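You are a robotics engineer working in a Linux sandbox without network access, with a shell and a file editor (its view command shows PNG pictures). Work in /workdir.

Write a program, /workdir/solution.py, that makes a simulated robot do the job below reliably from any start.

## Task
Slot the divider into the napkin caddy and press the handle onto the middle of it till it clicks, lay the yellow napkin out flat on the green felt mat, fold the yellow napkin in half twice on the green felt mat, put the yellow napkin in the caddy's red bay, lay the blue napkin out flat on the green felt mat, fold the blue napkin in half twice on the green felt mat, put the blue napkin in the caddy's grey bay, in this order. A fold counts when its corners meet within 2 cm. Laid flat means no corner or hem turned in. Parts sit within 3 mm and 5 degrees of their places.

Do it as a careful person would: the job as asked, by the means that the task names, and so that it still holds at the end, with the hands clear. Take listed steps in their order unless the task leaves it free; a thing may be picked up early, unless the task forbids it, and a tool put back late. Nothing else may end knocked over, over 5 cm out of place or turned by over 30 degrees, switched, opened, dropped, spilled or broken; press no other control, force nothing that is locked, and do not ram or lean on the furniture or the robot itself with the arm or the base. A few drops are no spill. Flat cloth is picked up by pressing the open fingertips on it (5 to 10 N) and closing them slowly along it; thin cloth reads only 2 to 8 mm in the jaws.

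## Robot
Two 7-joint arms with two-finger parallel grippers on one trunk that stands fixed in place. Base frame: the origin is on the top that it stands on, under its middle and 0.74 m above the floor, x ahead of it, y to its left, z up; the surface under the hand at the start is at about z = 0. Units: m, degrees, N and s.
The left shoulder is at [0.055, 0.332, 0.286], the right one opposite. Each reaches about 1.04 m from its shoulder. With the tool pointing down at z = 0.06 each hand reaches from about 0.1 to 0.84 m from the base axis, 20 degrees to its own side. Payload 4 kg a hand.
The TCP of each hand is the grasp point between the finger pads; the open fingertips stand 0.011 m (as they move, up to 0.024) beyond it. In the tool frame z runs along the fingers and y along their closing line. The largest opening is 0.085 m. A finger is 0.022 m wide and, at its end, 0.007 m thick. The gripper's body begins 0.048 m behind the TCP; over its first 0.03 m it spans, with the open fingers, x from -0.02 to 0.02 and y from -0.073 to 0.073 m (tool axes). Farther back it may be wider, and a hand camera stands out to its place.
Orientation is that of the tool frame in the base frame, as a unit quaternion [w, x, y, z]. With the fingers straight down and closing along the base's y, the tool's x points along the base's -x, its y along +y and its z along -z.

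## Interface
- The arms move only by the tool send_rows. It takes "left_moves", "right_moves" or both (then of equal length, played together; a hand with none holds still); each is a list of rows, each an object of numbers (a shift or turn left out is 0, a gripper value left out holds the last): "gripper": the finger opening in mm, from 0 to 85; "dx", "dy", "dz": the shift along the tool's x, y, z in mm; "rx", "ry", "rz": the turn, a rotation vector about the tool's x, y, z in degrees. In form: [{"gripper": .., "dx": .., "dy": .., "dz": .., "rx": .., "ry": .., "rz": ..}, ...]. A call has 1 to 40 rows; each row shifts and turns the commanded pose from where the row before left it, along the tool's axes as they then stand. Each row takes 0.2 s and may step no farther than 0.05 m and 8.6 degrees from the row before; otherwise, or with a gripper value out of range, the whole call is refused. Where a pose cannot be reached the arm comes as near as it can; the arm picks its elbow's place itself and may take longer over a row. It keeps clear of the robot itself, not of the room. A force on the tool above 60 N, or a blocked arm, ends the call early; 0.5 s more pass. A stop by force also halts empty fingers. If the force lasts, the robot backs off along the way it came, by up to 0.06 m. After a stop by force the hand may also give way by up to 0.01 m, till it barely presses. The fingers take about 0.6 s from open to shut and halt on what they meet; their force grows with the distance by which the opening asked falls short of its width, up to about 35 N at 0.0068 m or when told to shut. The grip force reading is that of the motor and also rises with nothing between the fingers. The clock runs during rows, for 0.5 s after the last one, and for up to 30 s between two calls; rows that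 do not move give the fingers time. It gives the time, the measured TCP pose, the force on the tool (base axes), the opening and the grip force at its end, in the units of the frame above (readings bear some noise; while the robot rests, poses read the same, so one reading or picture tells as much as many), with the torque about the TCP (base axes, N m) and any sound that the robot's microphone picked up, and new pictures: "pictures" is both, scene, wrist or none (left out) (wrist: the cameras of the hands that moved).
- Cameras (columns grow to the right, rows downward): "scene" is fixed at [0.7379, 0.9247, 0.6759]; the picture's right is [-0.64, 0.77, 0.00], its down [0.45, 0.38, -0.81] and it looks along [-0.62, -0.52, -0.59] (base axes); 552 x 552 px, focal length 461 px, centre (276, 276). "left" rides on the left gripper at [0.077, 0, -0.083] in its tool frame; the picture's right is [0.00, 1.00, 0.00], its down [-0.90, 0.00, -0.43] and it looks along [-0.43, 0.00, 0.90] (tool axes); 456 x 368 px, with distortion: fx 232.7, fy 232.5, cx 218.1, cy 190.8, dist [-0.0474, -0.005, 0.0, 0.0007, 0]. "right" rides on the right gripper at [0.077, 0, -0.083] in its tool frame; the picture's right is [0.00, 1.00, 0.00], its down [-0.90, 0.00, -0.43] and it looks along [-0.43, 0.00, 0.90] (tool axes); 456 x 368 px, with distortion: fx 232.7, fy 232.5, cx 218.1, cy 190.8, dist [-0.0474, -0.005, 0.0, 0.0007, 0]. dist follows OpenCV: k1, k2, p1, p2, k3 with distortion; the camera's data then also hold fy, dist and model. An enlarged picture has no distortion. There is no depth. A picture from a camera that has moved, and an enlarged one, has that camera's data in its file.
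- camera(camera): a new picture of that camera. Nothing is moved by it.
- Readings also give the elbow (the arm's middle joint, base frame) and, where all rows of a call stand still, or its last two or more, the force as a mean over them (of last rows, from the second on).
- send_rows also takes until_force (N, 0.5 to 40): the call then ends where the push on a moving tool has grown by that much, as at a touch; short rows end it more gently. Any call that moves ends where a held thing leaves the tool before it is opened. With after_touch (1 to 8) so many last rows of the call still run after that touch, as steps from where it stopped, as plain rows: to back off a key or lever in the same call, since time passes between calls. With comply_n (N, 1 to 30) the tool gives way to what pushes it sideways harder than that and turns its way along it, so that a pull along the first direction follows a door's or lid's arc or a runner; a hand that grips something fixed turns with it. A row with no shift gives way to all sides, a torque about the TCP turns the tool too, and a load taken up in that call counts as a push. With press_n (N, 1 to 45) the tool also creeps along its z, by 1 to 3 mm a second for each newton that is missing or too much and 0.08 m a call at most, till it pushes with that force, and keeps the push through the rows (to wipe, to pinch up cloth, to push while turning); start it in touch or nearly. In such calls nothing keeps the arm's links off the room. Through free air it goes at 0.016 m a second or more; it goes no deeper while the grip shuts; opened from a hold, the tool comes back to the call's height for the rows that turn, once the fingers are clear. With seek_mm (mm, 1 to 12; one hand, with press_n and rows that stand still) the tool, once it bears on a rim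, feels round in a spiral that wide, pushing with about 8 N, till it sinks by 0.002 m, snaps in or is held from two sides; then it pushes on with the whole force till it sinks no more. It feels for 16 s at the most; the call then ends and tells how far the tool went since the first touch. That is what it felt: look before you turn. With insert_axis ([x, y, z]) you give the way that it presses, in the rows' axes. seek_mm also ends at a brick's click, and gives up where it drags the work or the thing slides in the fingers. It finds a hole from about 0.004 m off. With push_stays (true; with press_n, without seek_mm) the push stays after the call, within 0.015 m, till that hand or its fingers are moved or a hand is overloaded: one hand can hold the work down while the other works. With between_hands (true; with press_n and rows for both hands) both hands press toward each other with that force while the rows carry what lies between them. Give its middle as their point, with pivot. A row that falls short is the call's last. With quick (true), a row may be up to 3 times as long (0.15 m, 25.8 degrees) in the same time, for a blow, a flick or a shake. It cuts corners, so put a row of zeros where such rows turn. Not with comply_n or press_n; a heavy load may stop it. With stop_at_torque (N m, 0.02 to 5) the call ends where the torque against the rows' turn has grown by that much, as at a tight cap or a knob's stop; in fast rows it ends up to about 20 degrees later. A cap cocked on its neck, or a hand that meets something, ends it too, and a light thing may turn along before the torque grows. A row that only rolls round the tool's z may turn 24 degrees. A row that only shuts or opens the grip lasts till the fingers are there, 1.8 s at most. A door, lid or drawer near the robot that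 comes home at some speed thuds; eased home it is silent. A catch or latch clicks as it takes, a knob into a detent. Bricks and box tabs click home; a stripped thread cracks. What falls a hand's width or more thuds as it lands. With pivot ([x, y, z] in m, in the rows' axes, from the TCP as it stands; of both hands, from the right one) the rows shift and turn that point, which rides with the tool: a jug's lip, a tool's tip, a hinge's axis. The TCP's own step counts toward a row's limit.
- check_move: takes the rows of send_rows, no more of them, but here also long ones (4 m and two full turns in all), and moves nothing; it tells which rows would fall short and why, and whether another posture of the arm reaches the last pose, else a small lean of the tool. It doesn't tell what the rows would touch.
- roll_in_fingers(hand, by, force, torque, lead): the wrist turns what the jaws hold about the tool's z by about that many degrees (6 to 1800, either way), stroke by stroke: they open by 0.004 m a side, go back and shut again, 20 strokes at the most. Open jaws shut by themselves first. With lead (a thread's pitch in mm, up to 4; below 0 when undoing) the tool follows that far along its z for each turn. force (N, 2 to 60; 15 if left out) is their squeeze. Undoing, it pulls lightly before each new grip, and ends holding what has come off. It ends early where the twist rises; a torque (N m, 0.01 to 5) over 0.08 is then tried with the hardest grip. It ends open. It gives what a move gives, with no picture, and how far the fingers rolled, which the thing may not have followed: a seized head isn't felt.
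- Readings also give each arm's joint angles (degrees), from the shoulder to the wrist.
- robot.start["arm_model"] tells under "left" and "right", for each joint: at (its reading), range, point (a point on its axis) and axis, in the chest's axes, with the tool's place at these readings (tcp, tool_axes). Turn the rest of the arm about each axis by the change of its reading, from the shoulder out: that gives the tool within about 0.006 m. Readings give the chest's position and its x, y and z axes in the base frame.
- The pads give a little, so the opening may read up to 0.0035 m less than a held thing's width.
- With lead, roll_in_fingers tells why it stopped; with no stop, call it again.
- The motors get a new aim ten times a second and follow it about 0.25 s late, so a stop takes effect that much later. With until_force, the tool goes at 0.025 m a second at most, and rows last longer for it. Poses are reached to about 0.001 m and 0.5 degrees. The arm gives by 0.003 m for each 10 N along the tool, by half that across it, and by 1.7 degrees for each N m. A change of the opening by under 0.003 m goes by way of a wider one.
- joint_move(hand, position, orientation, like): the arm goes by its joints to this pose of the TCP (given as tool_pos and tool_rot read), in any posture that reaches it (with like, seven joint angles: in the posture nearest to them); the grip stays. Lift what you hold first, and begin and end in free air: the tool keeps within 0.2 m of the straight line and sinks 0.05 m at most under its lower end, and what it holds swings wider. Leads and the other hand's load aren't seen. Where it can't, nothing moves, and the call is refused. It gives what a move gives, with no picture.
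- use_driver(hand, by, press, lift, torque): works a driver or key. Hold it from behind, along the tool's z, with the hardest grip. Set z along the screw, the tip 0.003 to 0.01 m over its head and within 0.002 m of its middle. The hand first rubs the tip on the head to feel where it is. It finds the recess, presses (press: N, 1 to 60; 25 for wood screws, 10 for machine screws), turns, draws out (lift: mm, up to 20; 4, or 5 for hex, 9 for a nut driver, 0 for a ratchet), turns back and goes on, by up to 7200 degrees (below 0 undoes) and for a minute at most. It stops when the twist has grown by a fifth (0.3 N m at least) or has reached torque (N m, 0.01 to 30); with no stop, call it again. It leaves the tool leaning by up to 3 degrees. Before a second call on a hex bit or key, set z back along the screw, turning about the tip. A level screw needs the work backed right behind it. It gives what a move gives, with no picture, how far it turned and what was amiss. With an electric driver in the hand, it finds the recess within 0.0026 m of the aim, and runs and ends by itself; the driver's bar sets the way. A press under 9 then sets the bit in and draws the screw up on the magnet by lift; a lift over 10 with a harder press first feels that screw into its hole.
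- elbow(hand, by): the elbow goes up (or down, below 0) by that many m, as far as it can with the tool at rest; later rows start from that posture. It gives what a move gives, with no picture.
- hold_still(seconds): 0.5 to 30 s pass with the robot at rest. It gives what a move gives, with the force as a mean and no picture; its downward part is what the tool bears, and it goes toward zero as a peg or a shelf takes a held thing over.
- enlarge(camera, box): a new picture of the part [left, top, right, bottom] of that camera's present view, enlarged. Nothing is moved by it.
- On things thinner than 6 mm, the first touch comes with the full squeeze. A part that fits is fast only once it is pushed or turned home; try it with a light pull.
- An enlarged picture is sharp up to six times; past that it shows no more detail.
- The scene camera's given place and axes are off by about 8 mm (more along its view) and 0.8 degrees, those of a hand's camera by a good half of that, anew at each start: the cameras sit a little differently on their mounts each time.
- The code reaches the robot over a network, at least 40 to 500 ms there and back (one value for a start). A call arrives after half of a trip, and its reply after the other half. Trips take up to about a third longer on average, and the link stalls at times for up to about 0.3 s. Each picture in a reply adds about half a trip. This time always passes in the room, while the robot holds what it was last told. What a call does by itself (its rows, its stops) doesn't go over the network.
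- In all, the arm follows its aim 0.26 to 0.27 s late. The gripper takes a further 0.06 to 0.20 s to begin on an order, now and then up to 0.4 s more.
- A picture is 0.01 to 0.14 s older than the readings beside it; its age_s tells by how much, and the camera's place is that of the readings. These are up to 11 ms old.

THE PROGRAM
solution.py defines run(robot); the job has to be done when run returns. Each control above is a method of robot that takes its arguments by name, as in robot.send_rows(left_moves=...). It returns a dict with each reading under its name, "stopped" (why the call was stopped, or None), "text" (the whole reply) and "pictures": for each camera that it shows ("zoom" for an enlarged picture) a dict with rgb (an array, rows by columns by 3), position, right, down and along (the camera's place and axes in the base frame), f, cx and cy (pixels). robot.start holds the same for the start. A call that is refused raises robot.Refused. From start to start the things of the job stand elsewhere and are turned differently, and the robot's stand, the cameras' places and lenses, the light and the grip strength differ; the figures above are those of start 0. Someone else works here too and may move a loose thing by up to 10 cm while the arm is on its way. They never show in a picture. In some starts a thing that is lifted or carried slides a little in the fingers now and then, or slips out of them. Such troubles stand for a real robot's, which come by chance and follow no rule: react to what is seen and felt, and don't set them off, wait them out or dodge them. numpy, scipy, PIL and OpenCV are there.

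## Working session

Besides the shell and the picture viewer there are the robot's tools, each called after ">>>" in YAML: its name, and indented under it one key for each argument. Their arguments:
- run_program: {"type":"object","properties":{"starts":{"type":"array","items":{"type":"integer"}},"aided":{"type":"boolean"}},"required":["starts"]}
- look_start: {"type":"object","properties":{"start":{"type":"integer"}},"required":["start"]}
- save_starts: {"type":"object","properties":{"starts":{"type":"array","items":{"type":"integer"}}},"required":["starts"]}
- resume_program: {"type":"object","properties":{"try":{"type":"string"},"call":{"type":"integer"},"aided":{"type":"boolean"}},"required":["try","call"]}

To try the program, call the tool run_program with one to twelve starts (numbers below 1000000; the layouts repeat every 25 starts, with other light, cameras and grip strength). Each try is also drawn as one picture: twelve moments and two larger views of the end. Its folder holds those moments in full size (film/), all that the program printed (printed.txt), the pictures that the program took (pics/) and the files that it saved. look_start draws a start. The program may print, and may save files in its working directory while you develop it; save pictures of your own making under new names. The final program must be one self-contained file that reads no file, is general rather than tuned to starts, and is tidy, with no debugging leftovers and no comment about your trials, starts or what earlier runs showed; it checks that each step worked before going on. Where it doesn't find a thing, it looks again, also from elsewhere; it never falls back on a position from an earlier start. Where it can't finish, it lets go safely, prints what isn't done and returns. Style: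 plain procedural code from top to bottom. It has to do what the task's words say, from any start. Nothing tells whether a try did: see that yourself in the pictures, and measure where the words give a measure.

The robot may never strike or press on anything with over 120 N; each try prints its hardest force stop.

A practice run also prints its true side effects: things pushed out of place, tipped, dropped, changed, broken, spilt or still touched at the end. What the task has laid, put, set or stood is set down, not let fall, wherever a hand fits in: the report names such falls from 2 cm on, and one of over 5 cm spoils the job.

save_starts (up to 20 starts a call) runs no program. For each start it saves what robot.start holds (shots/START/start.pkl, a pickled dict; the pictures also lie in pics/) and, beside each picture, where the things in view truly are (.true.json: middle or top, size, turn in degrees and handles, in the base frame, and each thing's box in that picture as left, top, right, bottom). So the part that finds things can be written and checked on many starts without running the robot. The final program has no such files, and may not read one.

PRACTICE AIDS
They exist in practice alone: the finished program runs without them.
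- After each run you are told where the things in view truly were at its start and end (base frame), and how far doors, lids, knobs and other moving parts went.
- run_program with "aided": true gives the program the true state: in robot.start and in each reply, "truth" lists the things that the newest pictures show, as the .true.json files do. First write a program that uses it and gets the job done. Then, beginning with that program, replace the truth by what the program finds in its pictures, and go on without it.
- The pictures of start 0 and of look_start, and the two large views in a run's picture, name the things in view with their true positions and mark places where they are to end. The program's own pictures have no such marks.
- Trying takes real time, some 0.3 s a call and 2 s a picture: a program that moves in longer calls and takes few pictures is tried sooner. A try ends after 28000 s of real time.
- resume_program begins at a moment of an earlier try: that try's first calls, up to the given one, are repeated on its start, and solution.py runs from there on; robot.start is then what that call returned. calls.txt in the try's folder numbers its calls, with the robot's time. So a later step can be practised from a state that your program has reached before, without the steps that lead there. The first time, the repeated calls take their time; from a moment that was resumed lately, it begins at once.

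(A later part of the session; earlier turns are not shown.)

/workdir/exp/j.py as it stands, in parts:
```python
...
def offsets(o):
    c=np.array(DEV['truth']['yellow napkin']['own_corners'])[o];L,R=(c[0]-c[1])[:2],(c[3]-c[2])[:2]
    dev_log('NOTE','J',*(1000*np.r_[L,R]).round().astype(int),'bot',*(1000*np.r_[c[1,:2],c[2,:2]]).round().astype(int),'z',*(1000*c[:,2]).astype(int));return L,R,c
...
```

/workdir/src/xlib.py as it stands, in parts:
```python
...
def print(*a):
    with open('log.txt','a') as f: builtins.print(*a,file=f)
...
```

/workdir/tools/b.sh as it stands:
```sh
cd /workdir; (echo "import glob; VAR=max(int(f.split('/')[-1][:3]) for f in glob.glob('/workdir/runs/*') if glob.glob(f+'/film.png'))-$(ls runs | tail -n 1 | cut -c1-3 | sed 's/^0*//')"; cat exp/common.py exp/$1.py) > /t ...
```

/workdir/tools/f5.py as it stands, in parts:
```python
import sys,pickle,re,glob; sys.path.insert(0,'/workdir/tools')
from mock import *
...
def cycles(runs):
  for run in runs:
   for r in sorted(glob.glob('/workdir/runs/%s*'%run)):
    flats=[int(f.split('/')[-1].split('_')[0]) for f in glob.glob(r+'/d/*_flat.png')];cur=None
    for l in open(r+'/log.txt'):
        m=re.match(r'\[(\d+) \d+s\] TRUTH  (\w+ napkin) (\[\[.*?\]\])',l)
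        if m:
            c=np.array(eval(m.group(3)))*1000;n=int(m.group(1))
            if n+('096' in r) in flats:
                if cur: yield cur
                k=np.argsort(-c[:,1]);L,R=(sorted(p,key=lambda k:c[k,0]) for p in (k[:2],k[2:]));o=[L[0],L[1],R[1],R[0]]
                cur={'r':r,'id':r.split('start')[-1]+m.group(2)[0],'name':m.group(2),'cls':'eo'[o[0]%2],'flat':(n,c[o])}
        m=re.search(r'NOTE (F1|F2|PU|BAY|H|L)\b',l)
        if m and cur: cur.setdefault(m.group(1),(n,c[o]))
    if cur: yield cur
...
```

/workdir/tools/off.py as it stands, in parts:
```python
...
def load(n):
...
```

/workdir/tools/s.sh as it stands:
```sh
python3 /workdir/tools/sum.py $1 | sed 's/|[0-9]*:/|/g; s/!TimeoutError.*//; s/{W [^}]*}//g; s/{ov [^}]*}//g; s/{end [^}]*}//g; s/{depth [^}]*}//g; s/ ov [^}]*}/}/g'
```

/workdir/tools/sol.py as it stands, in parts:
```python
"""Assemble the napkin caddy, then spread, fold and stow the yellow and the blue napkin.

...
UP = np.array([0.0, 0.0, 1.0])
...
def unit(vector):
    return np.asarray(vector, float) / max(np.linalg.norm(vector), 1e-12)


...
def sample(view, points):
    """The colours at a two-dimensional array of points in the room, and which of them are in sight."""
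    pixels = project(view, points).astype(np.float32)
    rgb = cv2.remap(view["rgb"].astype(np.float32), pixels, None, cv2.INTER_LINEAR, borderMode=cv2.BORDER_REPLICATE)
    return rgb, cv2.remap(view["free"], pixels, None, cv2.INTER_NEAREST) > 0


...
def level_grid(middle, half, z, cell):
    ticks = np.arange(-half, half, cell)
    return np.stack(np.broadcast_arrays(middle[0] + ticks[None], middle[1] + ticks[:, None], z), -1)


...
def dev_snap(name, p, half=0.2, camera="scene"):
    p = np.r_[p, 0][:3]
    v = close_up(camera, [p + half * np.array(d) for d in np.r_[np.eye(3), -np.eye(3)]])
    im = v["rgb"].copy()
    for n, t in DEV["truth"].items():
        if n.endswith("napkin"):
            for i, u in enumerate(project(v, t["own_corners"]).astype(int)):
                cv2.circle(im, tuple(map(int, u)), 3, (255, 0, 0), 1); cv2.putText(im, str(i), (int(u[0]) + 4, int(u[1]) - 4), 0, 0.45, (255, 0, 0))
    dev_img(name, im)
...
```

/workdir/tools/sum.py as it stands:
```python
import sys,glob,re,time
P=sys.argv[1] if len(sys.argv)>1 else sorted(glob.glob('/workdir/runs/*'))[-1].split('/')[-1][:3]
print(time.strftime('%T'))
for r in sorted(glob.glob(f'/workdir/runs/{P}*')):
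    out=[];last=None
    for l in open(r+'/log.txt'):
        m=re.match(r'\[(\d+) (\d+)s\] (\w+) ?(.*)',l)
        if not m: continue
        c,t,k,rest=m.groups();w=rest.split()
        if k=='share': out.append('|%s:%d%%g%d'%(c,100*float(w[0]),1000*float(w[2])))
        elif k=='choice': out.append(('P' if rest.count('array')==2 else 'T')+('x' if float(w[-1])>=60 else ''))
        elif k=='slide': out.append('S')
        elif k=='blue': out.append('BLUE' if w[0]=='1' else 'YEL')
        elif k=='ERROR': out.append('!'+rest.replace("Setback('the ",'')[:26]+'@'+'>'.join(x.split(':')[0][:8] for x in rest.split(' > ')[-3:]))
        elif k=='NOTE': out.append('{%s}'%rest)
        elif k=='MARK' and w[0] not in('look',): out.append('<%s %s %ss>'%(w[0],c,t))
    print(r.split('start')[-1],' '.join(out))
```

```bash
cd /workdir; bash tools/s.sh 097 | cut -c1-700; sed -i "s/if n+('096' in r) in flats:/if n+('096_' in r) in flats:/" tools/f5.py; timeout 60 python3 tools/f5.py 097
```

```text
10:16:22
1404 |27%g117 T |34%g145 P |36%g170 P |43%g178 P |61%g115 P |47%g149 T {again 0.0} |38%g189 T {again 0.0001} |49%g125 P |49%g139 P 
1408 |31%g134 T |41%g173 P |49%g120 P |51%g138 P |94%g17 S |97%g9 S |96%g10 S |94%g12 S |98%g8 {F1@129 14 24} {J r -18 0} S {F1@137 3 16} {r 275 131 g5 s4 b0 d95}    {F2@151 15} {r 138 133 g4 s10 b5 d90} {ov}  {PU 20 ov}   {H 40 0.0032} <hang 168 444s> {L 36} {BAY 17} {r 137 133 g4 s9 b5 d94} |36%g165 T 
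1409 |25%g201 T |36%g176 P |45%g141 P |88%g27 S |97%g11 S |97%g6 S |98%g5 {F1@108 7 12} {J r -6 1} S {F1@116 9 11} {r 274 134 g5 s7 b3 d95}    {F2@129 12} {r 138 139 g5 s11 b5 d93} {ov}  {PU 12 ov}   {H 41 0.003} <hang 145 377s> {L 21} {BAY 12} {r 136 135 g3 s5 b4 d91} |35%g174 T |41%g184 P |36%g162 P 
1412 |24%g210 T |31%g210 P |43%g125 P |70%g108 P |92%g27 S |97%g9 S |97%g9 S |97%g10 S |95%g11 S |97%g6 S |98%g5 {F1@146 5 9} {J r -11 0} S {F1@154 3 14} {r 273 133 g5 s7 b0 d92}    {F2@167 18} {r 138 140 g5 s10 b5 d92} {ov}   {PU 19 ov}   {H 36 0.0033} <hang 185 518s> {L 21} 
1413 |26%g191 T {again 0.0} |38%g193 P |51%g114 Px P |81%g47 S |85%g46 S |86%g42 S |85%g40 S |87%g46 Px P |97%g36 S |94%g26 S |99%g5 {F1@149 8 17} {J r -7 0} S {F1@157 7 12} {r 270 132 g3 s5 b1 d90}    {F2@170 47} {r 139 131 g6 s11 b7 d64} {U} |41%g146 P 
1415 |29%g181 T {again 0.0012} |40%g203 P |63%g125 P |88%g24 S |97%g7 {F1@95 3 8} {J r -9 1} S {F1@103 5 8} {r 273 134 g5 s2 b0 d94}    {F2@117 11} {r 138 137 g4 s9 b8 d94} {ov}   {PU 18 ov}   {H 209 0.0032} <hang 135 386s> {L 184} {BAY 203} {r 157 130 g19 s7 b1 d50} {F2@156 223} |39%g198 T {again 0.0001} |49%g123 P 
1417 |24%g214 T |33%g193 P |68%g144 P |89%g27 S |98%g6 {F1@92 9 15} {J r -11 0} S {F1@100 10 11} {r 274 131 g5 s3 b1 d96}    {F2@113 16} {r 138 133 g1 s4 b4 d96} {ov}    {PU 22 ov}   {H 26 0.0041} <hang 133 331s> {L 26} {BAY 25} {r 127 137 g4 s8 b-5 d88} {F2@154 168} |30%g186 T |34%g190 T {again 0.0013} 
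1419 |29%g185 T |39%g130 P |47%g127 P |49%g130 P |83%g77 P |86%g55 S |93%g21 S |94%g20 S |93%g26 S |98%g5 {F1@140 4 20} {J l 5 -9} S {F1@148 5 15} {r 271 133 g3 s4 b0 d92}    {F2@161 18} {r 139 136 g6 s16 b5 d92} {U} |53%g129 P 
1420 |25%g167 T |31%g214 P |46%g171 P |65%g93 Px P |68%g115 P |54%g136 P |90%g27 S |97%g7 {F1@130 14 16} {J r -13 1} S {F1@138 7 19} {r 277 130 g4 s10 b2 d94}    {F2@152 19} {r 137 133 g2 s3 b4 d95} {ov}  {PU 20 ov} 
1433 |31%g135 T |40%g142 P |51%g142 P |92%g21 S |98%g7 {F1@91 21 29} {J r -20 1} S {F1@99 8 11} {r 276 131 g6 s3 b1 d94}    {F2@113 17} {r 137 134 g5 s8 b1 d87} {ov}   {PU 21 ov}   {H 38 0.0029} <hang 131 352s> {L 34} {BAY 15} {r 135 134 g5 s11 b1 d92} |36%g166 T |42%g139 P |58%g172 P |84%g49 S |97%g9 S 
1440 !Setback('stopped in row 13@Setback(>move>play |29%g181 T {again 0.0} |39%g113 P |50%g157 P |90%g18 S |97%g6 {F1@93 6 14} {J l 4 -9} S {F1@101 5 13} {r 273 130 g2 s2 b1 d93}    {F2@115 9} {r 142 133 g6 s13 b10 d93} {ov}   {PU 11 ov}   {H 28 0.0029} <hang 133 359s> {L 22} {BAY 14} {r 139 133 g4 s15 b7 d91} |29%g202 T |32%g142 P |38%g174 P 
1445 |25%g183 T |36%g191 P |33%g133 P |54%g181 P |84%g47 S |98%g17 S |98%g11 S |99%g8 {F1@116 17 22} {J r -1 11} S {F1@124 16 17} {r 274 133 g6 s4 b-3 d94}    {F2@138 15} {r 139 136 g4 s13 b10 d95} {ov}     {PU 14 ov}   {H 18 0.0029} <hang 161 454s> {L 16} {BAY 18} {r 132 136 g5 s18 b12 d82} |35%g183 T 
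1415y o s-4.7 z 4  4  4  4|F1 L   5,  0 R   2,  3|F2 11  -7,  4, 4   2, -2, 6   1,  4, 4|BAY 203  -5, 21,18   5, 10, 7 -196, -1,34
1409y e s-4.1 z 4 17  4 13|F1 L   0,  7 R   7,  1|F2 12  -7,  3, 5   1, -7, 6  -2, -1, 4|BAY 12  -8,  2, 8   0, -7, 9  -2, -1, 7
1417y e s-3.9 z 4  7  4 12|F1 L   4,  8 R  13, -1|F2 16  -3, -4, 6   2,-16, 6  -4, -3, 4|BAY 25   5, -5,15   4,-13, 9 -18,-11, 7
1433y e s-3.1 z12  7  4 10|F1 L  15,-25 R  20,  1|F2 17  -5, -3,19  -6, -3,14  -7,  5, 4|BAY 15  -6, -2,20  -6, -2,17  -8,  6, 7
1420y e s-2.7 z 4  5  4  4|F1 L  13,  6 R  13, 10|F2 19  -3,  5, 8   3,-13, 8  -2,  6, 7
1412y e s-2.4 z 4  4  3  5|F1 L   3,  5 R   9,  0|F2 18  -7,  4, 5   4,-11, 6  -4, -3, 4
1440y o s-1.6 z 6  4  8  8|F1 L   4,  9 R  -3,  3|F2  9  -6,  6, 7  -3,  0, 7  -5,  8, 4|BAY 14 -10,  9,14  -6,  7,11  -7,  6, 7
1408y e s 0.3 z19  4  4  4|F1 L  13,-20 R  14,  2|F2 15  -4,  2,19   2, -1, 7  -5,  6, 4|BAY 17  -7,  4,22   0,  0,10  -7,  7, 7
1413y e s 0.6 z11  4  4 20|F1 L   6,  4 R   6, -7|F2 47 -10,  0,19  -4, -5, 6 -25,-40, 4
1419y o s 0.7 z 6 13  3  4|F1 L   1, 13 R   4, -1|F2 18 -10, 15, 9  -3,  7, 4 -15, 11, 4
1445y o s 2.6 z 4  7  4 11|F1 L  -8,  3 R -17,-15|F2 15  -3,  2, 8  12,  0, 5   9,  4, 4|BAY 18 -13,  9, 9   4,  3,12   0,  7, 7
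```

```bash
cd /workdir; cat > /tmp/v1.py <<'E'
import sys; sys.path.insert(0,'/workdir/tools')
from f5 import *
def relief(views,point,middle):
    grid=level_grid((point+middle)/2,0.07,0.0,0.0007);levels=np.arange(-0.006,0.055,0.002);fits=[]
    blur=lambda a,s:cv2.GaussianBlur(a,(0,0),s)
    for z in levels:
        a,b=(np.clip(blur(g,0.7)-blur(g,3),-0.03,0.03) for g in (np.log(sample(v,grid+z*UP)[0].max(-1)+5) for v in views))
        fits.append(blur(a*b,4)/np.sqrt(blur(a*a,4)*blur(b*b,4)+1e-12))
    return grid,levels[np.argmax(fits,0)],np.max(fits,0)
ims=[]
for r in sorted(glob.glob('/workdir/runs/097*')):
    for m in re.finditer(r'STEREO (\S+) (\S+) (\[.*\])',open(r+'/log.txt').read()):
        V=[pickle.load(open(r+'/v/%s.pkl'%m.group(i),'rb')) for i in (1,2)];p=np.array(eval(m.group(3)))
        name=min(('yellow napkin','blue napkin'),key=lambda k:np.linalg.norm(np.array(V[1]['truth'][k]['own_corners'])[:,:2]-p,axis=1).min())
        t=V[1]['truth'][name];c=np.array(t['own_corners']);c=c[np.linalg.norm(c[:,:2]-p,axis=1)<0.05];mid=p+0.095*unit(np.array(t['centre'][:2])-p)
        grid,h,fit=relief(V,p,mid);u=(grid[...,:2]-p)*np.sign(mid-p);near=(u.max(-1)<0.02)&(u.min(-1)>0.0)&(fit>0.7);body=(u.min(-1)>0.03)&(fit>0.7)
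        print(r[-4:],m.group(1)[:3],(1000*c[:,2]).astype(int),'fit %.2f n%d body %.0f'%(np.median(fit[u.min(-1)>0.03]),near.sum(),1000*np.median(h[body])),(1000*np.percentile(np.r_[0,h[near]],(50,80,90,97))).round(),end=' ; ')
        im=cv2.applyColorMap(np.clip(h*6000,0,255).astype(np.uint8),cv2.COLORMAP_JET)*(fit>0.7)[...,None];a=np.clip(sample(V[1],grid+0.008*UP)[0]*1.3,0,255).astype(np.uint8)[:,:,::-1].copy()
        cv2.putText(a,'%s z%d'%(r[-4:],1000*c[:,2].max()),(40,100),0,0.5,(255,0,255));ims.append(np.hstack([a,im]))
ims+=[ims[0]*0]*(-len(ims)%5)
cv2.imwrite('view/a.png',cv2.resize(np.vstack([np.hstack(ims[i:i+5]) for i in range(0,len(ims),5)]),None,fx=0.78,fy=0.78))
E
timeout 100 python3 /tmp/v1.py
```

```text
1408 116 [19] fit 0.91 n812 body 4 [12. 16. 16. 16.] ; 1408 151 [ 4  4 19  7] fit 0.96 n841 body 8 [12. 14. 14. 16.] ; 1408 176 [ 7  7 22 10] fit 0.95 n812 body 12 [16. 20. 22. 22.] ; 1409 094 [17] fit 0.93 n812 body 4 [ 8. 10. 14. 14.] ; 1409 129 [5 4 5 6] fit 0.95 n841 body 8 [12. 14. 16. 16.] ; 1409 153 [8 7 8 9] fit 0.96 n841 body 12 [16. 16. 18. 18.] ; 1412 132 [5] fit 0.82 n784 body 2 [ 4.  8. 12. 14.] ; 1412 167 [5 6 5 4] fit 0.94 n784 body 10 [12. 12. 14. 15.] ; 1413 136 [20] fit 0.88 n618 body 2 [12. 16. 18. 20.] ; 1413 170 [ 4  4 19  6] fit 0.94 n841 body 20 [12. 20. 22. 24.] ; 1415 081 [4] fit 0.89 n812 body 2 [ 2.  6.  8. 10.] ; 1415 117 [4 5 6 4] fit 0.89 n841 body 8 [ 8. 10. 10. 10.] ; 1415 143 [ 7  7 18] fit 0.92 n797 body 20 [22. 26. 28. 28.] ; 1417 078 [12] fit 0.86 n840 body -2 [ 2.  4.  8. 12.] ; 1417 113 [5 6 6 4] fit 0.97 n812 body 10 [10. 10. 10. 10.] ; 1417 141 [ 7  9 15  7] fit 0.95 n831 body 14 [24. 26. 28. 28.] ; 1419 127 [13] fit 0.93 n812 body 6 [ 8. 10. 14. 14.] ; 1419 161 [4 4 4 9] fit 0.96 n784 body 14 [14. 14. 14. 16.] ;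 1420 116 [5] fit 0.93 n841 body 6 [ 8. 12. 12. 14.] ; 1420 152 [7 8 8 7] fit 0.93 n784 body 10 [12. 14. 14. 14.] ; 1433 077 [12] fit 0.92 n812 body 2 [4. 8. 8. 8.] ; 1433 113 [ 4  4 19 14] fit 0.95 n647 body 10 [12. 14. 14. 16.] ; 1433 139 [ 7  7 20 17] fit 0.97 n654 body 10 [14. 16. 18. 20.] ; 1440 080 [8] fit 0.92 n812 body 6 [ 8. 10. 10. 10.] ; 1440 115 [7 6 4 7] fit 0.94 n812 body 10 [ 8. 10. 12. 12.] ; 1440 141 [11 10  7 14] fit 0.96 n841 body 10 [14. 14. 16. 16.] ; 1445 102 [11] fit 0.91 n792 body 2 [ 6.  8.  8. 14.] ; 1445 138 [4 5 5 8] fit 0.97 n812 body 12 [14. 16. 16. 16.] ; 1445 169 [ 7  8 12  9] fit 0.97 n841 body 12 [12. 14. 16. 16.] ; 
```

View /workdir/view/a.png

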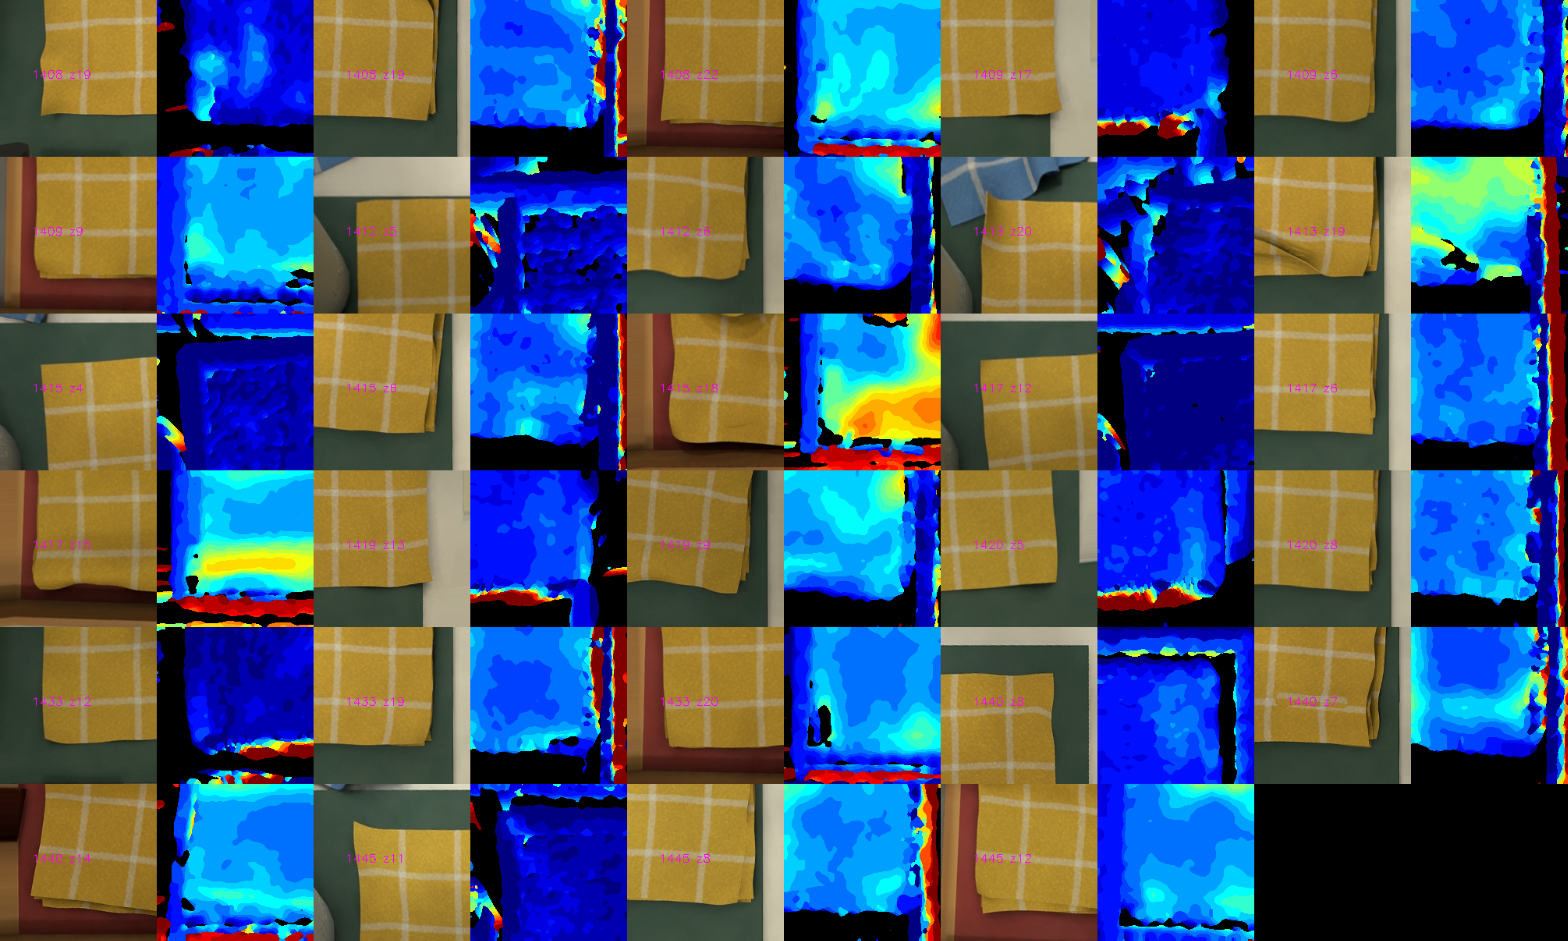

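```bash
cd /workdir; wc -l src/*.py; cat src/80_run.py; cat tools/build.py
```

```text
   408 src/10_core.py
   255 src/20_vision.py
   136 src/30_survey.py
   334 src/40_caddy.py
   129 src/50_cloth.py
   304 src/60_spread.py
   288 src/70_fold.py
   113 src/80_run.py
   112 src/90_dev.py
   121 src/xlib.py
  2200 total
# ---------------------------------------------------------------- the job

def clear_hands():
    """Set down over the table what the hands hold, let go of it, lift them, and untwist an arm that has strayed from its posture."""
    holding = [hand for hand in HANDS if STATE["grip"][hand] == 0 and opening(hand) > 0.0005]
    back = max([0] + [present(hand)[0] - STATE["mat"][0][0] - 0.1 for hand in holding if present(hand)[2] > 0.05])
    if back > 0 and STATE["fitted"] == 2:
        play({hand: track_through([present(hand), present(hand) - [back, 0, 0, 0, 0, 0]]) for hand in HANDS}, step=0.02)
    if holding:
        play({hand: track_through([present(hand), at_height(present(hand), min(0.015, present(hand)[2]))]) for hand in holding},
             step=0.005, until_force=6)
    for hand in HANDS:
        if STATE["grip"][hand] == 0:
            set_grip([hand], min(85, 1000 * opening(hand) + 25))
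    play({hand: track_through([present(hand), at_height(present(hand), max(0.16, present(hand)[2]))]) for hand in HANDS}, step=0.02)
    for hand, sign in zip(HANDS, (-1, 1)):
        angles, (pos, rot) = STATE["reply"][hand + "_joint angles"], pose_of(REST[hand])
        if angles[1] < -5 or abs(angles[2]) > 75:
            like = np.insert(joints_at(hand, (pos, rot)), 2, 0) * [sign, 1, sign, 1, sign, 1, sign]
            STATE["reply"] = STATE["robot"].joint_move(hand=hand, position=pos.tolist(), like=like.tolist(),
                                                       orientation=np.roll(Rotation.from_matrix(rot).as_quat(), 1).tolist())
            STATE["aim"][hand] = measured(hand)


def attempt(step, *arguments):
    """What a step gives, or None if it meets a setback; then the hands let go."""
    try:
        return step(*arguments)
    except (Setback, STATE["robot"].Refused) as setback:
        dev_error()  # DEV
        print("Setback:", setback)
    for _ in range(3):
        try:
            clear_hands()
            break
        except (Setback, STATE["robot"].Refused) as setback:
            dev_error()  # DEV
            print("Setback while letting go:", setback)
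    return None


def succeeds(step, *arguments):
    """Try a step a few times, each time from a new look."""
    return any(attempt(lambda: step(*arguments) or True) for _ in range(5))


def advance(colour, memory):
    """Look at a napkin and do what comes next for it. Gives True once it lies folded in its bay.

    Its stage is the last step that was begun: 0 laying out, 1 and 2 the folds, 3 stowing.
    A fold that looks doubtful is made again; the more often that has been done, the smaller the margin asked of it.
    """
    DEV["colour"] = colour  # DEV
    leeway = np.interp(memory["rounds"], (2, 6), (0, 0.004))
    if memory["stage"] == 3:
        napkin = look_into_bay(colour)
        dev_bay(colour, napkin)  # DEV
        if napkin is not None and lies_folded(napkin, 2, bay_of(colour)[1], leeway + 0.003):
            return True
        memory["near"], memory["trailed"] = (None, None) if napkin is None else fetch_back(napkin)
        memory["stage"] = 2
    near, memory["near"] = memory["near"], None
    napkin = look_at_napkin(colour, near)
    memory["near"] = napkin["middle"]
    dev_look(colour, napkin, memory)  # DEV
    folds = folds_of(napkin)
    memory["pulls"] += 1
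    if not 0 < folds <= memory["stage"]:
        memory["stage"] = 0
        square = flatten_once(napkin, memory)
        if square is not None:
            STATE["stripes"] = stripe_shift(napkin, square)
            memory.update(stage=1, slides=0, pulls=0, rounds=memory["rounds"] + 1)
            memory["near"] = first_fold(square)
    elif folds == 1 and memory["pulls"] <= 3 and even_up(napkin, memory["pulls"] == 1):
        pass
    elif not lies_folded(napkin, folds, 0, leeway) or (folds == 1 and napkin["outline"][:, 0].max() < STATE["front"] + 0.01):
        memory["stage"] = 0
        memory["near"], memory["trailed"] = unfold(napkin, folds)
    elif folds == 1:
        memory["stage"] = 2
        memory["near"] = second_fold(colour, napkin)
    else:
        memory["stage"] = 3
        stow(colour, napkin)
    return False


def fold_and_stow(colour):
    """Work on a napkin till it is done, or till the moves run out or keep failing."""
    memory = {"stage": 0, "near": None, "trailed": None, "tried": [], "slides": 0, "pulls": 0, "lifts": 0, "rounds": 0}
    memory = STATE.setdefault("memory " + colour, memory)  # DEV
    outcomes = []
    while not any(outcomes) and len(outcomes) < 80 and outcomes[-7:] != [None] * 7:
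        outcomes.append(attempt(advance, colour, memory))
    return any(outcomes)


def run(robot):
    begin(robot)
    steps = [("find the mat and the caddy", succeeds, survey), ("slot in the divider", succeeds, slot_divider),
             ("press on the handle", succeeds, press_handle)]
    steps += [(f"lay out, fold and stow the {colour} napkin", fold_and_stow, colour) for colour in NAPKINS]
    for i, (_, do, what) in enumerate(steps):
        if not do(what):
            print("Not done:", "; ".join(name for name, _, _ in steps[i:]))
            break
        dev_mark("step%d" % i)  # DEV
    else:
        print("The caddy is assembled and both napkins lie folded in their bays.")
    attempt(travel, REST)


import sys,glob,re
# build.py dev [main file] | final
parts=sorted(glob.glob('/workdir/src/[1-8]*.py'))
s=''.join(open(p).read() for p in parts)
if sys.argv[1]=='final':
    s=''.join(l for l in s.splitlines(True) if not l.rstrip().endswith('# DEV')).rstrip()+'\n'
else:
    s+=open('/workdir/src/90_dev.py').read()
    open('/workdir/tools/sol.py','w').write(s)
    if len(sys.argv)>2: s+=open(sys.argv[2]).read()
compile(s,'s','exec')
if sys.argv[1]!='lib': open('/workdir/solution.py','w').write(s)
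```

```bash
cd /workdir; cat src/70_fold.py
```

```text
# ---------------------------------------------------------------- folding

# How a napkin that hangs by its middle line is laid down: the fingertips' way from where its hems end up, and their height.
FOLDING_ARC = [(-0.06, 0.125), (0, 0.107), (0.05, 0.082), (0.09, 0.045), (0.116, 0.014), (0.14, 0.014), (0.14, 0.07)]
# How a folded napkin is drawn into its bay and left: the fingertips' way from the bay's middle, their height, and the fingers' pitch.
STOWING_ARC = [(-0.125, 0.205, 0), (-0.125, 0.132, 0), (-0.05, 0.101, 10), (0.014, 0.055, 20), (0.029, 0.018, 20), (0.036, 0.05, 12), (0.036, 0.12, 0)]
# How far a folded napkin has to jut out over the table's edge for a finger to get under it, and how far that finger keeps from the edge.
OVERHANG, CLAMP_GAP = 0.027, 0.004
# A folded napkin is carried this far off its middle, toward its four loose corners, so that they flop over less.
OFF_MIDDLE = 0.01


def planned(*request):
    cost, ways = fit_ways(*request)
    dev_log("plan", sys._getframe(1).f_code.co_name, cost, *[np.round(np.array(w)[[0, -1], 3:]).astype(int).tolist() for w in (ways or {}).values()])  # DEV
    if cost > 100:
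        raise Setback("the napkin or its place is out of reach")
    return ways


def do_cheapest(plans):
    cost, act = min(plans, key=lambda plan: plan[0])
    dev_log("plan", "cheapest", cost)  # DEV
    if cost > 100:
        raise Setback("the napkin is out of reach")
    return act()


def rectangle_of(napkin, course):
    """The middle, heading and half sizes (along and across that heading) of the rectangle that fits the outline."""
    line = napkin["outline"][::2]
    middle, _, angle = cv2.minAreaRect((line * 1000).astype(np.float32))
    middle, course = np.array(middle) / 1000, course + wrap(angle - course, 90)

    def misses(x):
        return (np.abs((line - x[:2]) @ turn("z", 500 * x[2])[:2, :2]) - x[3:]).max(1)

    half = np.abs((line - middle) @ turn("z", course)[:2, :2]).max(0)
    x = least_squares(misses, np.r_[middle, course / 500, half], loss="soft_l1", f_scale=0.002).x
    return x[:2], 500 * x[2], x[3:]


def stripe_shift(napkin, square):
    """How far the flat napkin's stripes are off its middle, along x and y."""
    steps = np.arange(-0.125, 0.1251, CELL)
    axes = turn("z", heading(square[0] - square[2]) - 45)[:2, :2].T
    paleness = value_at(napkin, "paleness", square.mean(0) + np.stack(np.meshgrid(steps, steps), -1) @ axes)
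    return STRIPES_OFF * np.sign([paleness.mean(axis) @ np.sin(2 * np.pi * steps / STRIPE_PITCH) for axis in (0, 1)])


def folds_of(napkin):
    """How many times the napkin is folded, going by its size alone."""
    half = rectangle_of(napkin, 0)[2]
    return sum(folds for folds in (1, 2) if np.abs(2 * half - (SIDE / folds, SIDE / 2)).max() < 0.02)


def loose_corner(napkin, course, end):
    """A folded napkin's corner on the left, ahead (end 1) or behind (end -1), its outward axes, and where layers end in these axes.

    First comes the top layer, as its stripes tell, then those that stick out farthest.
    """
    middle, course, half = rectangle_of(napkin, course)
    axes = turn("z", course)[:2, :2].T * [[end], [1]]
    corner, insets = middle + half @ axes, np.arange(0.022, 0.07, CELL)
    line, strip = (napkin["outline"] - corner) @ axes.T, np.stack(np.meshgrid(insets, np.arange(0.012, 0.034, CELL)), -1)
    stripes = [insets[ndimage.gaussian_filter1d(value_at(napkin, "paleness", corner - cells @ axes).mean(0), 2).argmax()]
               for cells in (strip, strip[..., ::-1])]
    top = FIRST_STRIPE + STATE["stripes"][::-1] * (-end, 1) - stripes
    return corner, axes, np.array([top, line[np.argmax(line @ (1, 0.4))], line[np.argmax(line @ (0.4, 1))]])


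def shade_at(napkin, corner, axes):
    """The darkest part beside the loose hems, as a share of the usual brightness: a pleat or a turned corner casts shade, even from below."""
    cells = np.stack(np.meshgrid(np.arange(0.007, 0.118, CELL), np.arange(0.007, 0.055, CELL)), -1)
    light = ndimage.gaussian_filter(value_at(napkin, "rgb", corner - cells @ axes).max(-1), 1.5)
    return light.min() / np.median(light)


def lies_folded(napkin, folds, course, leeway):
    """Whether the napkin is folded so many times, edge on edge. Its loose corners lie to the left, looking along course."""
    middle, course, half = rectangle_of(napkin, course)
    corners = middle + (half * CORNERS) @ turn("z", course)[:2, :2].T
    gap = np.linalg.norm(np.linspace(corners, np.roll(corners, -1, 0), 12).reshape(-1, 1, 2) - napkin["outline"], axis=2).min(1).max()
    corner, axes, layers = loose_corner(napkin, course, (-1) ** folds)
    spread, top = pdist(layers).max(), corner + np.minimum(layers[0], 0) @ axes
    dev_log("NOTE", "r", *(2000 * half).round().astype(int), "g%d" % (1000 * gap), "s%d" % (1000 * spread), "b%d" % (-1000 * layers[0, 0]), "d%d" % (100 * shade_at(napkin, top, axes)))  # DEV
    if folds == 1:
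        # A top layer that lies back at this end is hidden by the second fold, and slips back farther.
        return (gap < 0.016 and spread < 0.018 and -layers[0, 0] < 0.006 + leeway
                and np.all(np.abs(2 * half - (SIDE - 0.004, SIDE / 2 - 0.004)) < (0.012, 0.008)))
    rise_at(napkin, top)  # DEV
    return (gap < 0.0095 + leeway / 2 and spread < 0.016 + leeway and np.abs(2 * half - SIDE / 2 + 0.001).max() < 0.0075
            and shade_at(napkin, top, axes) > 0.8 - 20 * leeway)


def top_layer_at(napkin, end):
    """The doubled napkin's upper corner at one end, and how far the lower layer shows beyond it, along and across the fold."""
    corner, axes, layers = loose_corner(napkin, 0, end)
    line = (napkin["outline"] - corner) @ axes.T
    edges = [np.percentile(np.r_[-0.05, line[(np.abs(line[:, 1 - k] + 0.022) < 0.012) & (line[:, k] > -0.05), k]], 75) for k in (0, 1)]
    return corner + np.minimum(layers[0], 0) @ axes, np.clip(edges - layers[0], 0, 0.025)


def even_up(napkin, first):
    """Draw the doubled napkin's upper layer over the lower one with the fingertips. Gives False if the hems lie even already."""
    (ahead, bare_ahead), (behind, bare_behind) = top_layer_at(napkin, 1), top_layer_at(napkin, -1)
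    starts = {"left": np.array([min(STATE["front"] - 0.068, ahead[0] - 0.036), ahead[1] - 0.024]), "right": behind + (0.036, -0.024)}
    pulls = {"left": bare_ahead * (1.5, 1), "right": bare_behind * (-1.5, 0.8)}
    if first and STATE["stripes"].prod() > 0 and bare_ahead[1] < 0.004:
        # The cloth gives along one diagonal. With the stripes this way round, the upper layer overshoots ahead and hides the lower one.
        pulls["left"] = np.array([max(pulls["left"][0], 0.005 + pulls["right"][0]), -0.009])
    hand = max(pulls, key=lambda hand: np.linalg.norm(pulls[hand]))
    if np.linalg.norm(pulls[hand]) < (0.0045 if first else 0.007):
        return False
    dev_log("NOTE", "J", hand[0], *(1000 * pulls[hand]).round().astype(int))  # DEV
    slide([plan_slide({hand: (starts[hand], starts[hand] + pulls[hand])}, [90], (20, 8, 6))], 3)
    return True


def unfold(napkin, folds):
    """Open an untidy fold by the top layer's loose corners. Gives the napkin's middle and the way it trails."""
    ahead, behind = (np.minimum(corner + (np.minimum(layers[0], 0) - (0.022, 0.029)) @ axes, (STATE["front"] - 0.016, np.inf))
                     for corner, axes, layers in (loose_corner(napkin, 0, end) for end in (1, -1)))
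    dev_napkin("pick", napkin, DEV["colour"], [ahead, behind], []); dev_log("NOTE", "U")  # DEV
    if folds == 1:
        return do_cheapest([plan_pair(points, napkin["middle"], 0, False) for points in ([ahead, behind], [behind, ahead])])
    return do_cheapest([plan_trail(hand, {"grasp": ahead, "inward": toward(225)}) for hand in HANDS])


def first_fold(square):
    """Lift the flat napkin by its middle line and lay it down doubled, so that one end juts out over the table's edge."""
    # The upper layer runs ahead a little as it is laid, so the fold is set off toward it.
    middle, line = square.mean(0) - (0.0037, 0), heading(square[0] - square[3])
    hem = np.array([STATE["front"] + OVERHANG - 0.003 - SIDE / 2, STATE["mat"][0][1] - 0.032])
    places = [(middle, z, line, 0) for z in (MAT_TOP, 0.07, 0.15)] + [((middle + hem) / 2 + (0, 0.025), 0.155, 45, 12)]
    places += [(hem - (0, ahead), z, 0, np.interp(ahead, (0, 0.1), (25, 0))) for ahead, z in FOLDING_ARC]
    wanted = {hand: [stance(xy + sign * (SIDE / 2 - (0.021 if i else 0.019)) * toward(yaw), z, yaw, (0, lean))
                     for i, (xy, z, yaw, lean) in enumerate(places)] for hand, sign in zip(HANDS, (1, -1))}
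    ways = planned(wanted, [(0, 15, 0), (5, 15, 10)] + [(10, 20, 20)] * 5 + [(8, 20, 15), (5, 20, 10), (8, 20, 10), (8, 20, 15)])
    pinch(ways, 50)
    move(stages(ways, 1, 5), step=0.02, settle=4)
    check_hold(HANDS)
    move(stages(ways, 5, -2), step=0.015)
    check_hold(HANDS)
    let_go(stages(ways, -2))
    return hem - (0, 0.066)


def by_lower_tip(xy, z, pitch, mm):
    """The stance of a hand that is pitched toward -x and open by so many mm, with its lower fingertip at a given place."""
    lower = stance(xy, z, 90, (-pitch, 0))
    return drawn_back(lower - np.r_[pose_of(lower)[1][:, 1], 0, 0, 0] * mm / 2000, -0.013 * (mm / 85) ** 2)


def lift_from_edge(y, lift, flips=(0, 180)):
    """Reach under the part that juts out, so as to take all its layers as they lie, and lift it through these places (x, z, pitch).

    Gives the thickness of what the fingers took.
    """
    wanted = [by_lower_tip((STATE["front"] + x, y), z, pitch, mm) for x, z, pitch, mm in (
        (0.055, 0.05, 40, 80), (0.05, -0.04, 45, 80), (CLAMP_GAP, -0.04, 50, 80), (CLAMP_GAP, 0.005, 50, 80), (CLAMP_GAP, 0.007, 45, 0))]
    wanted += [by_lower_tip((x, y), z, pitch, 0) for x, z, pitch in lift]
    ways = planned({"left": wanted}, [(0, 0, 0)] * 5 + [(0, 5, 5)] * len(lift), flips)
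    travel({"left": ways["left"][0], "right": REST["right"]}, grip=80, settle=0)
    move(stages(ways, 1, 4), step=0.012)
    move(stages(ways, 4, 5), step=0.005, grip=(80, 0), settle=3)
    dev_log("NOTE", "W", opening("left")); dev_snap("shut", [STATE["front"], y, 0], 0.09)  # DEV
    check_hold(ways)
    thickness = opening("left")
    move(stages(ways, 5), step=0.018, settle=4)
    check_hold(ways)
    return thickness


def front_end(colour, expected):
    """The napkin's end toward the table's edge (x near its loose corners, y at its middle), as the scene camera sees it past the hand."""
    napkin = napkin_in(close_up("scene", square_round(expected - (0.03, 0), 0.11, 0)), colour, expected, 0.15, MAT_TOP + 0.003,
                       square_round(expected - (0.03, 0), 0.095, 0))
    dev_napkin("half", napkin, colour, tips=[]); dev_truth(colour + " napkin", "HALF")  # DEV
    if napkin is not None:
        line = napkin["outline"]
        x = np.percentile(np.r_[0, line[np.abs(line[:, 1] - expected[1] - 0.032) < 0.016, 0]], 80)
        sides = line[np.abs(line[:, 0] - x + 0.025) < 0.01, 1]
        seen = np.array([x, (sides.max(initial=-1) + sides.min(initial=1)) / 2])
        dev_log("NOTE", "end", *(1000 * (seen - expected)).astype(int), int(1000 * np.ptp(sides)))  # DEV
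        return np.where(np.abs(seen - expected) < (0.06, 0.025), seen, expected)
    return expected


def second_fold(colour, napkin):
    """Lift the doubled napkin by the end that juts out, lay its other half on the mat, and bring the held end back over it."""
    def ways_along(arc, slacks):
        wanted = [by_lower_tip(end - (back, 0), z, pitch, mm) + (0, 0, 0, twist, 0, 0) for back, z, pitch, mm, twist in arc]
        return planned({"left": wanted}, slacks, [180 * (present("left")[3] < 0)])

    middle, course, half = rectangle_of(napkin, 0)
    end, front = np.array([STATE["mat"][0][0] + 0.163, middle[1]]), STATE["front"]
    depth = middle[0] - half[0] + SIDE + 0.003 - front - CLAMP_GAP
    hang = SIDE - depth
    dev_log("NOTE", "depth", int(1000 * depth))  # DEV
    lift_from_edge(middle[1] + 0.115 * toward(course)[1], [(front + 0.02, 0.06, 45), (front + 0.02, 0.16, 30)])
    # The loose end is lowered past the table's edge and drawn up over it, so that its two layers land flat and together.
    edge = end[0] - front
    arc = [(edge - 0.03, hang + 0.025, 0, 0, 0), (edge - 0.035, hang - 0.06, 0, 0, 20), (edge + 0.03, hang - 0.062, 8, 0, 20),
           (edge + 0.11, hang - 0.093, 18, 0, 10), (0.164, hang - 0.118, 25, 0, 0)]
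    ways = ways_along(arc, [(0, 5, 5)] * 5)
    move(stages(ways, 0, 1), step=0.025, settle=4)
    move(stages(ways, 1), step=0.015)
    check_hold(ways)
    end = front_end(colour, end + 0.005) - (0.0035, 0)
    arc = [(0.145, 0.1, 25, 0, 0), (0.085, 0.085, 30, 0, 0), (depth + 0.012, 0.04, 40, 0, 0), (depth, 0.016, 45, 0, 0),
           (depth, 0.016, 45, 24, 0), (-0.02, 0.015, 45, 24, 0), (-0.03, 0.06, 45, 24, 0)]
    ways = ways_along(arc, [(0, 5, 5)] * 3 + [(0, 0, 0)] * 4)
    move(stages(ways, 0, 4), step=0.015)
    check_hold(ways)
    move(stages(ways, 4, 5), step=0.005, grip=(0, 24))
    move(stages(ways, 5), step=0.015, settle=0)
    return end - (0.066, 0)


# ---------------------------------------------------------------- stowing

def push_to_edge(colour, napkin):
    """Push the folded napkin by its fold till its open end juts out over the table's edge. Gives the middle of that end."""
    middle, course, half = rectangle_of(napkin, 0)
    goal = np.array([STATE["front"] + OVERHANG + 0.005, middle[1]])
    start, end = middle - (half[0] + 0.01) * toward(course), goal - (2 * half[0], 0)
    stops = ((start, MAT_TOP, course), (start, 0.06, course), (end, MAT_TOP, 0))
    way = planned({"left": [stance(xy, z, yaw, -20 * toward(yaw)) for xy, z, yaw in stops]}, [(0, 5, 0)] * 3)["left"]
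    touch_down({"left": way}, 70, 4)
    move({"left": [present("left", way[0][3]) + way[2] - way[0]]}, step=0.007, press_n=4)
    dev_log("NOTE", "ov", *dev_overhang(colour))  # DEV
    for least, less in ((0.004, 0), (0.009, 0.003), (0.011, 0.003), (0.011, 0.003)):
        short = (goal - front_end(colour, goal - (0.01, 0)))[0]
        if short < least:
            break
        shift(["left"], (min(short, 0.016) - less, 0, 0), step=0.005, press_n=4)
    dev_snap("pushed", np.r_[STATE["front"] - 0.03, middle[1], 0.0], 0.1)  # DEV
    move({"left": [present("left") + np.r_[-back, 0, up, 0, 0, 0] for back, up in ((0.005, 0.003), (0.03, 0.006), (0.03, 0.06))]}, step=0.015)
    dev_log("NOTE", "PU", dev_pairs(colour)[-1], "ov", *dev_overhang(colour))  # DEV
    return front_end(colour, goal)


def bay_of(colour):
    """The middle of a napkin's bay, and the heading along the divider that leads away from the robot."""
    middle, axes = STATE["caddy"]
    return middle[:2] + (1 if colour == "yellow" else -1) * BAY_MIDDLE * axes[:2, 0], heading(axes[:, 1]) % 180


def plan_stowing(colour, flips):
    """Held off its middle the napkin hangs askew, and so it is drawn askew."""
    bay, course = bay_of(colour)
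    wanted = [stance(bay + s * toward(course) + np.interp(s, (-0.125, 0.029), (0.002, OFF_MIDDLE)) * toward(course + 90),
                     z, course + 90, -pitch * toward(course)) for s, z, pitch in STOWING_ARC]
    return planned({"left": wanted}, [(5, 10, 16)] * 3 + [(0, 6, 10)] * 4, flips)


def stow(colour, napkin):
    """Lift the folded napkin by its open end, draw it in over the caddy's rim and lay it on the bay's floor, the same side up."""
    above = plan_stowing(colour, (0, 180))["left"][0]
    flips = [180 * (abs(wrap(above[3])) < 90)]
    lift = [(STATE["front"] - back, z, pitch) for back, z, pitch in ((0.015, 0.05, 40), (0.06, 0.1, 15), (0.09, 0.13, 0), (0.1, 0.19, 0))]
    if lift_from_edge(push_to_edge(colour, napkin)[1] + OFF_MIDDLE, lift, flips) < 0.00255:
        raise Setback("the fingers have missed a layer")
    travel({"left": above}, step=0.025, settle=4)
    dev_snap("hang", present("left")[:3] - 0.07 * UP, 0.13); dev_log("NOTE", "H", dev_pairs(colour)[-1], opening("left")); dev_mark("hang")  # DEV
    check_hold(["left"])
    refind_caddy([close_up("scene", corners_of(STATE["caddy"], CADDY_HALF + 0.03)), snapshot("left")])
    ways = plan_stowing(colour, flips)
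    move(stages(ways, 0, -2), step=0.015)
    dev_snap("laid", np.r_[bay_of(colour)[0], 0.02], 0.12); dev_log("NOTE", "L", dev_pairs(colour)[-1])  # DEV
    check_hold(ways)
    let_go(stages(ways, -2))


def look_into_bay(colour):
    """What lies of the napkin on its bay's floor, or None."""
    bay = bay_of(colour)[0]
    floor = corners_of((np.r_[bay, FLOOR], STATE["caddy"][1]), np.array([BAY_HALF - 0.002, BAY_HALF - 0.002, 0]))
    look_down("left", bay, 0.32)
    return napkin_in(close_up("left", square_round(bay, 0.1, FLOOR)), colour, bay, 0.2, FLOOR + 0.004, floor)


def fetch_back(napkin):
    """Take a napkin that lies untidily in its bay out again. Gives its middle and the way it trails."""
    return do_cheapest([plan_trail("left", {"grasp": napkin["middle"], "inward": toward(yaw)}) for yaw in (0, -90, 180)])
```

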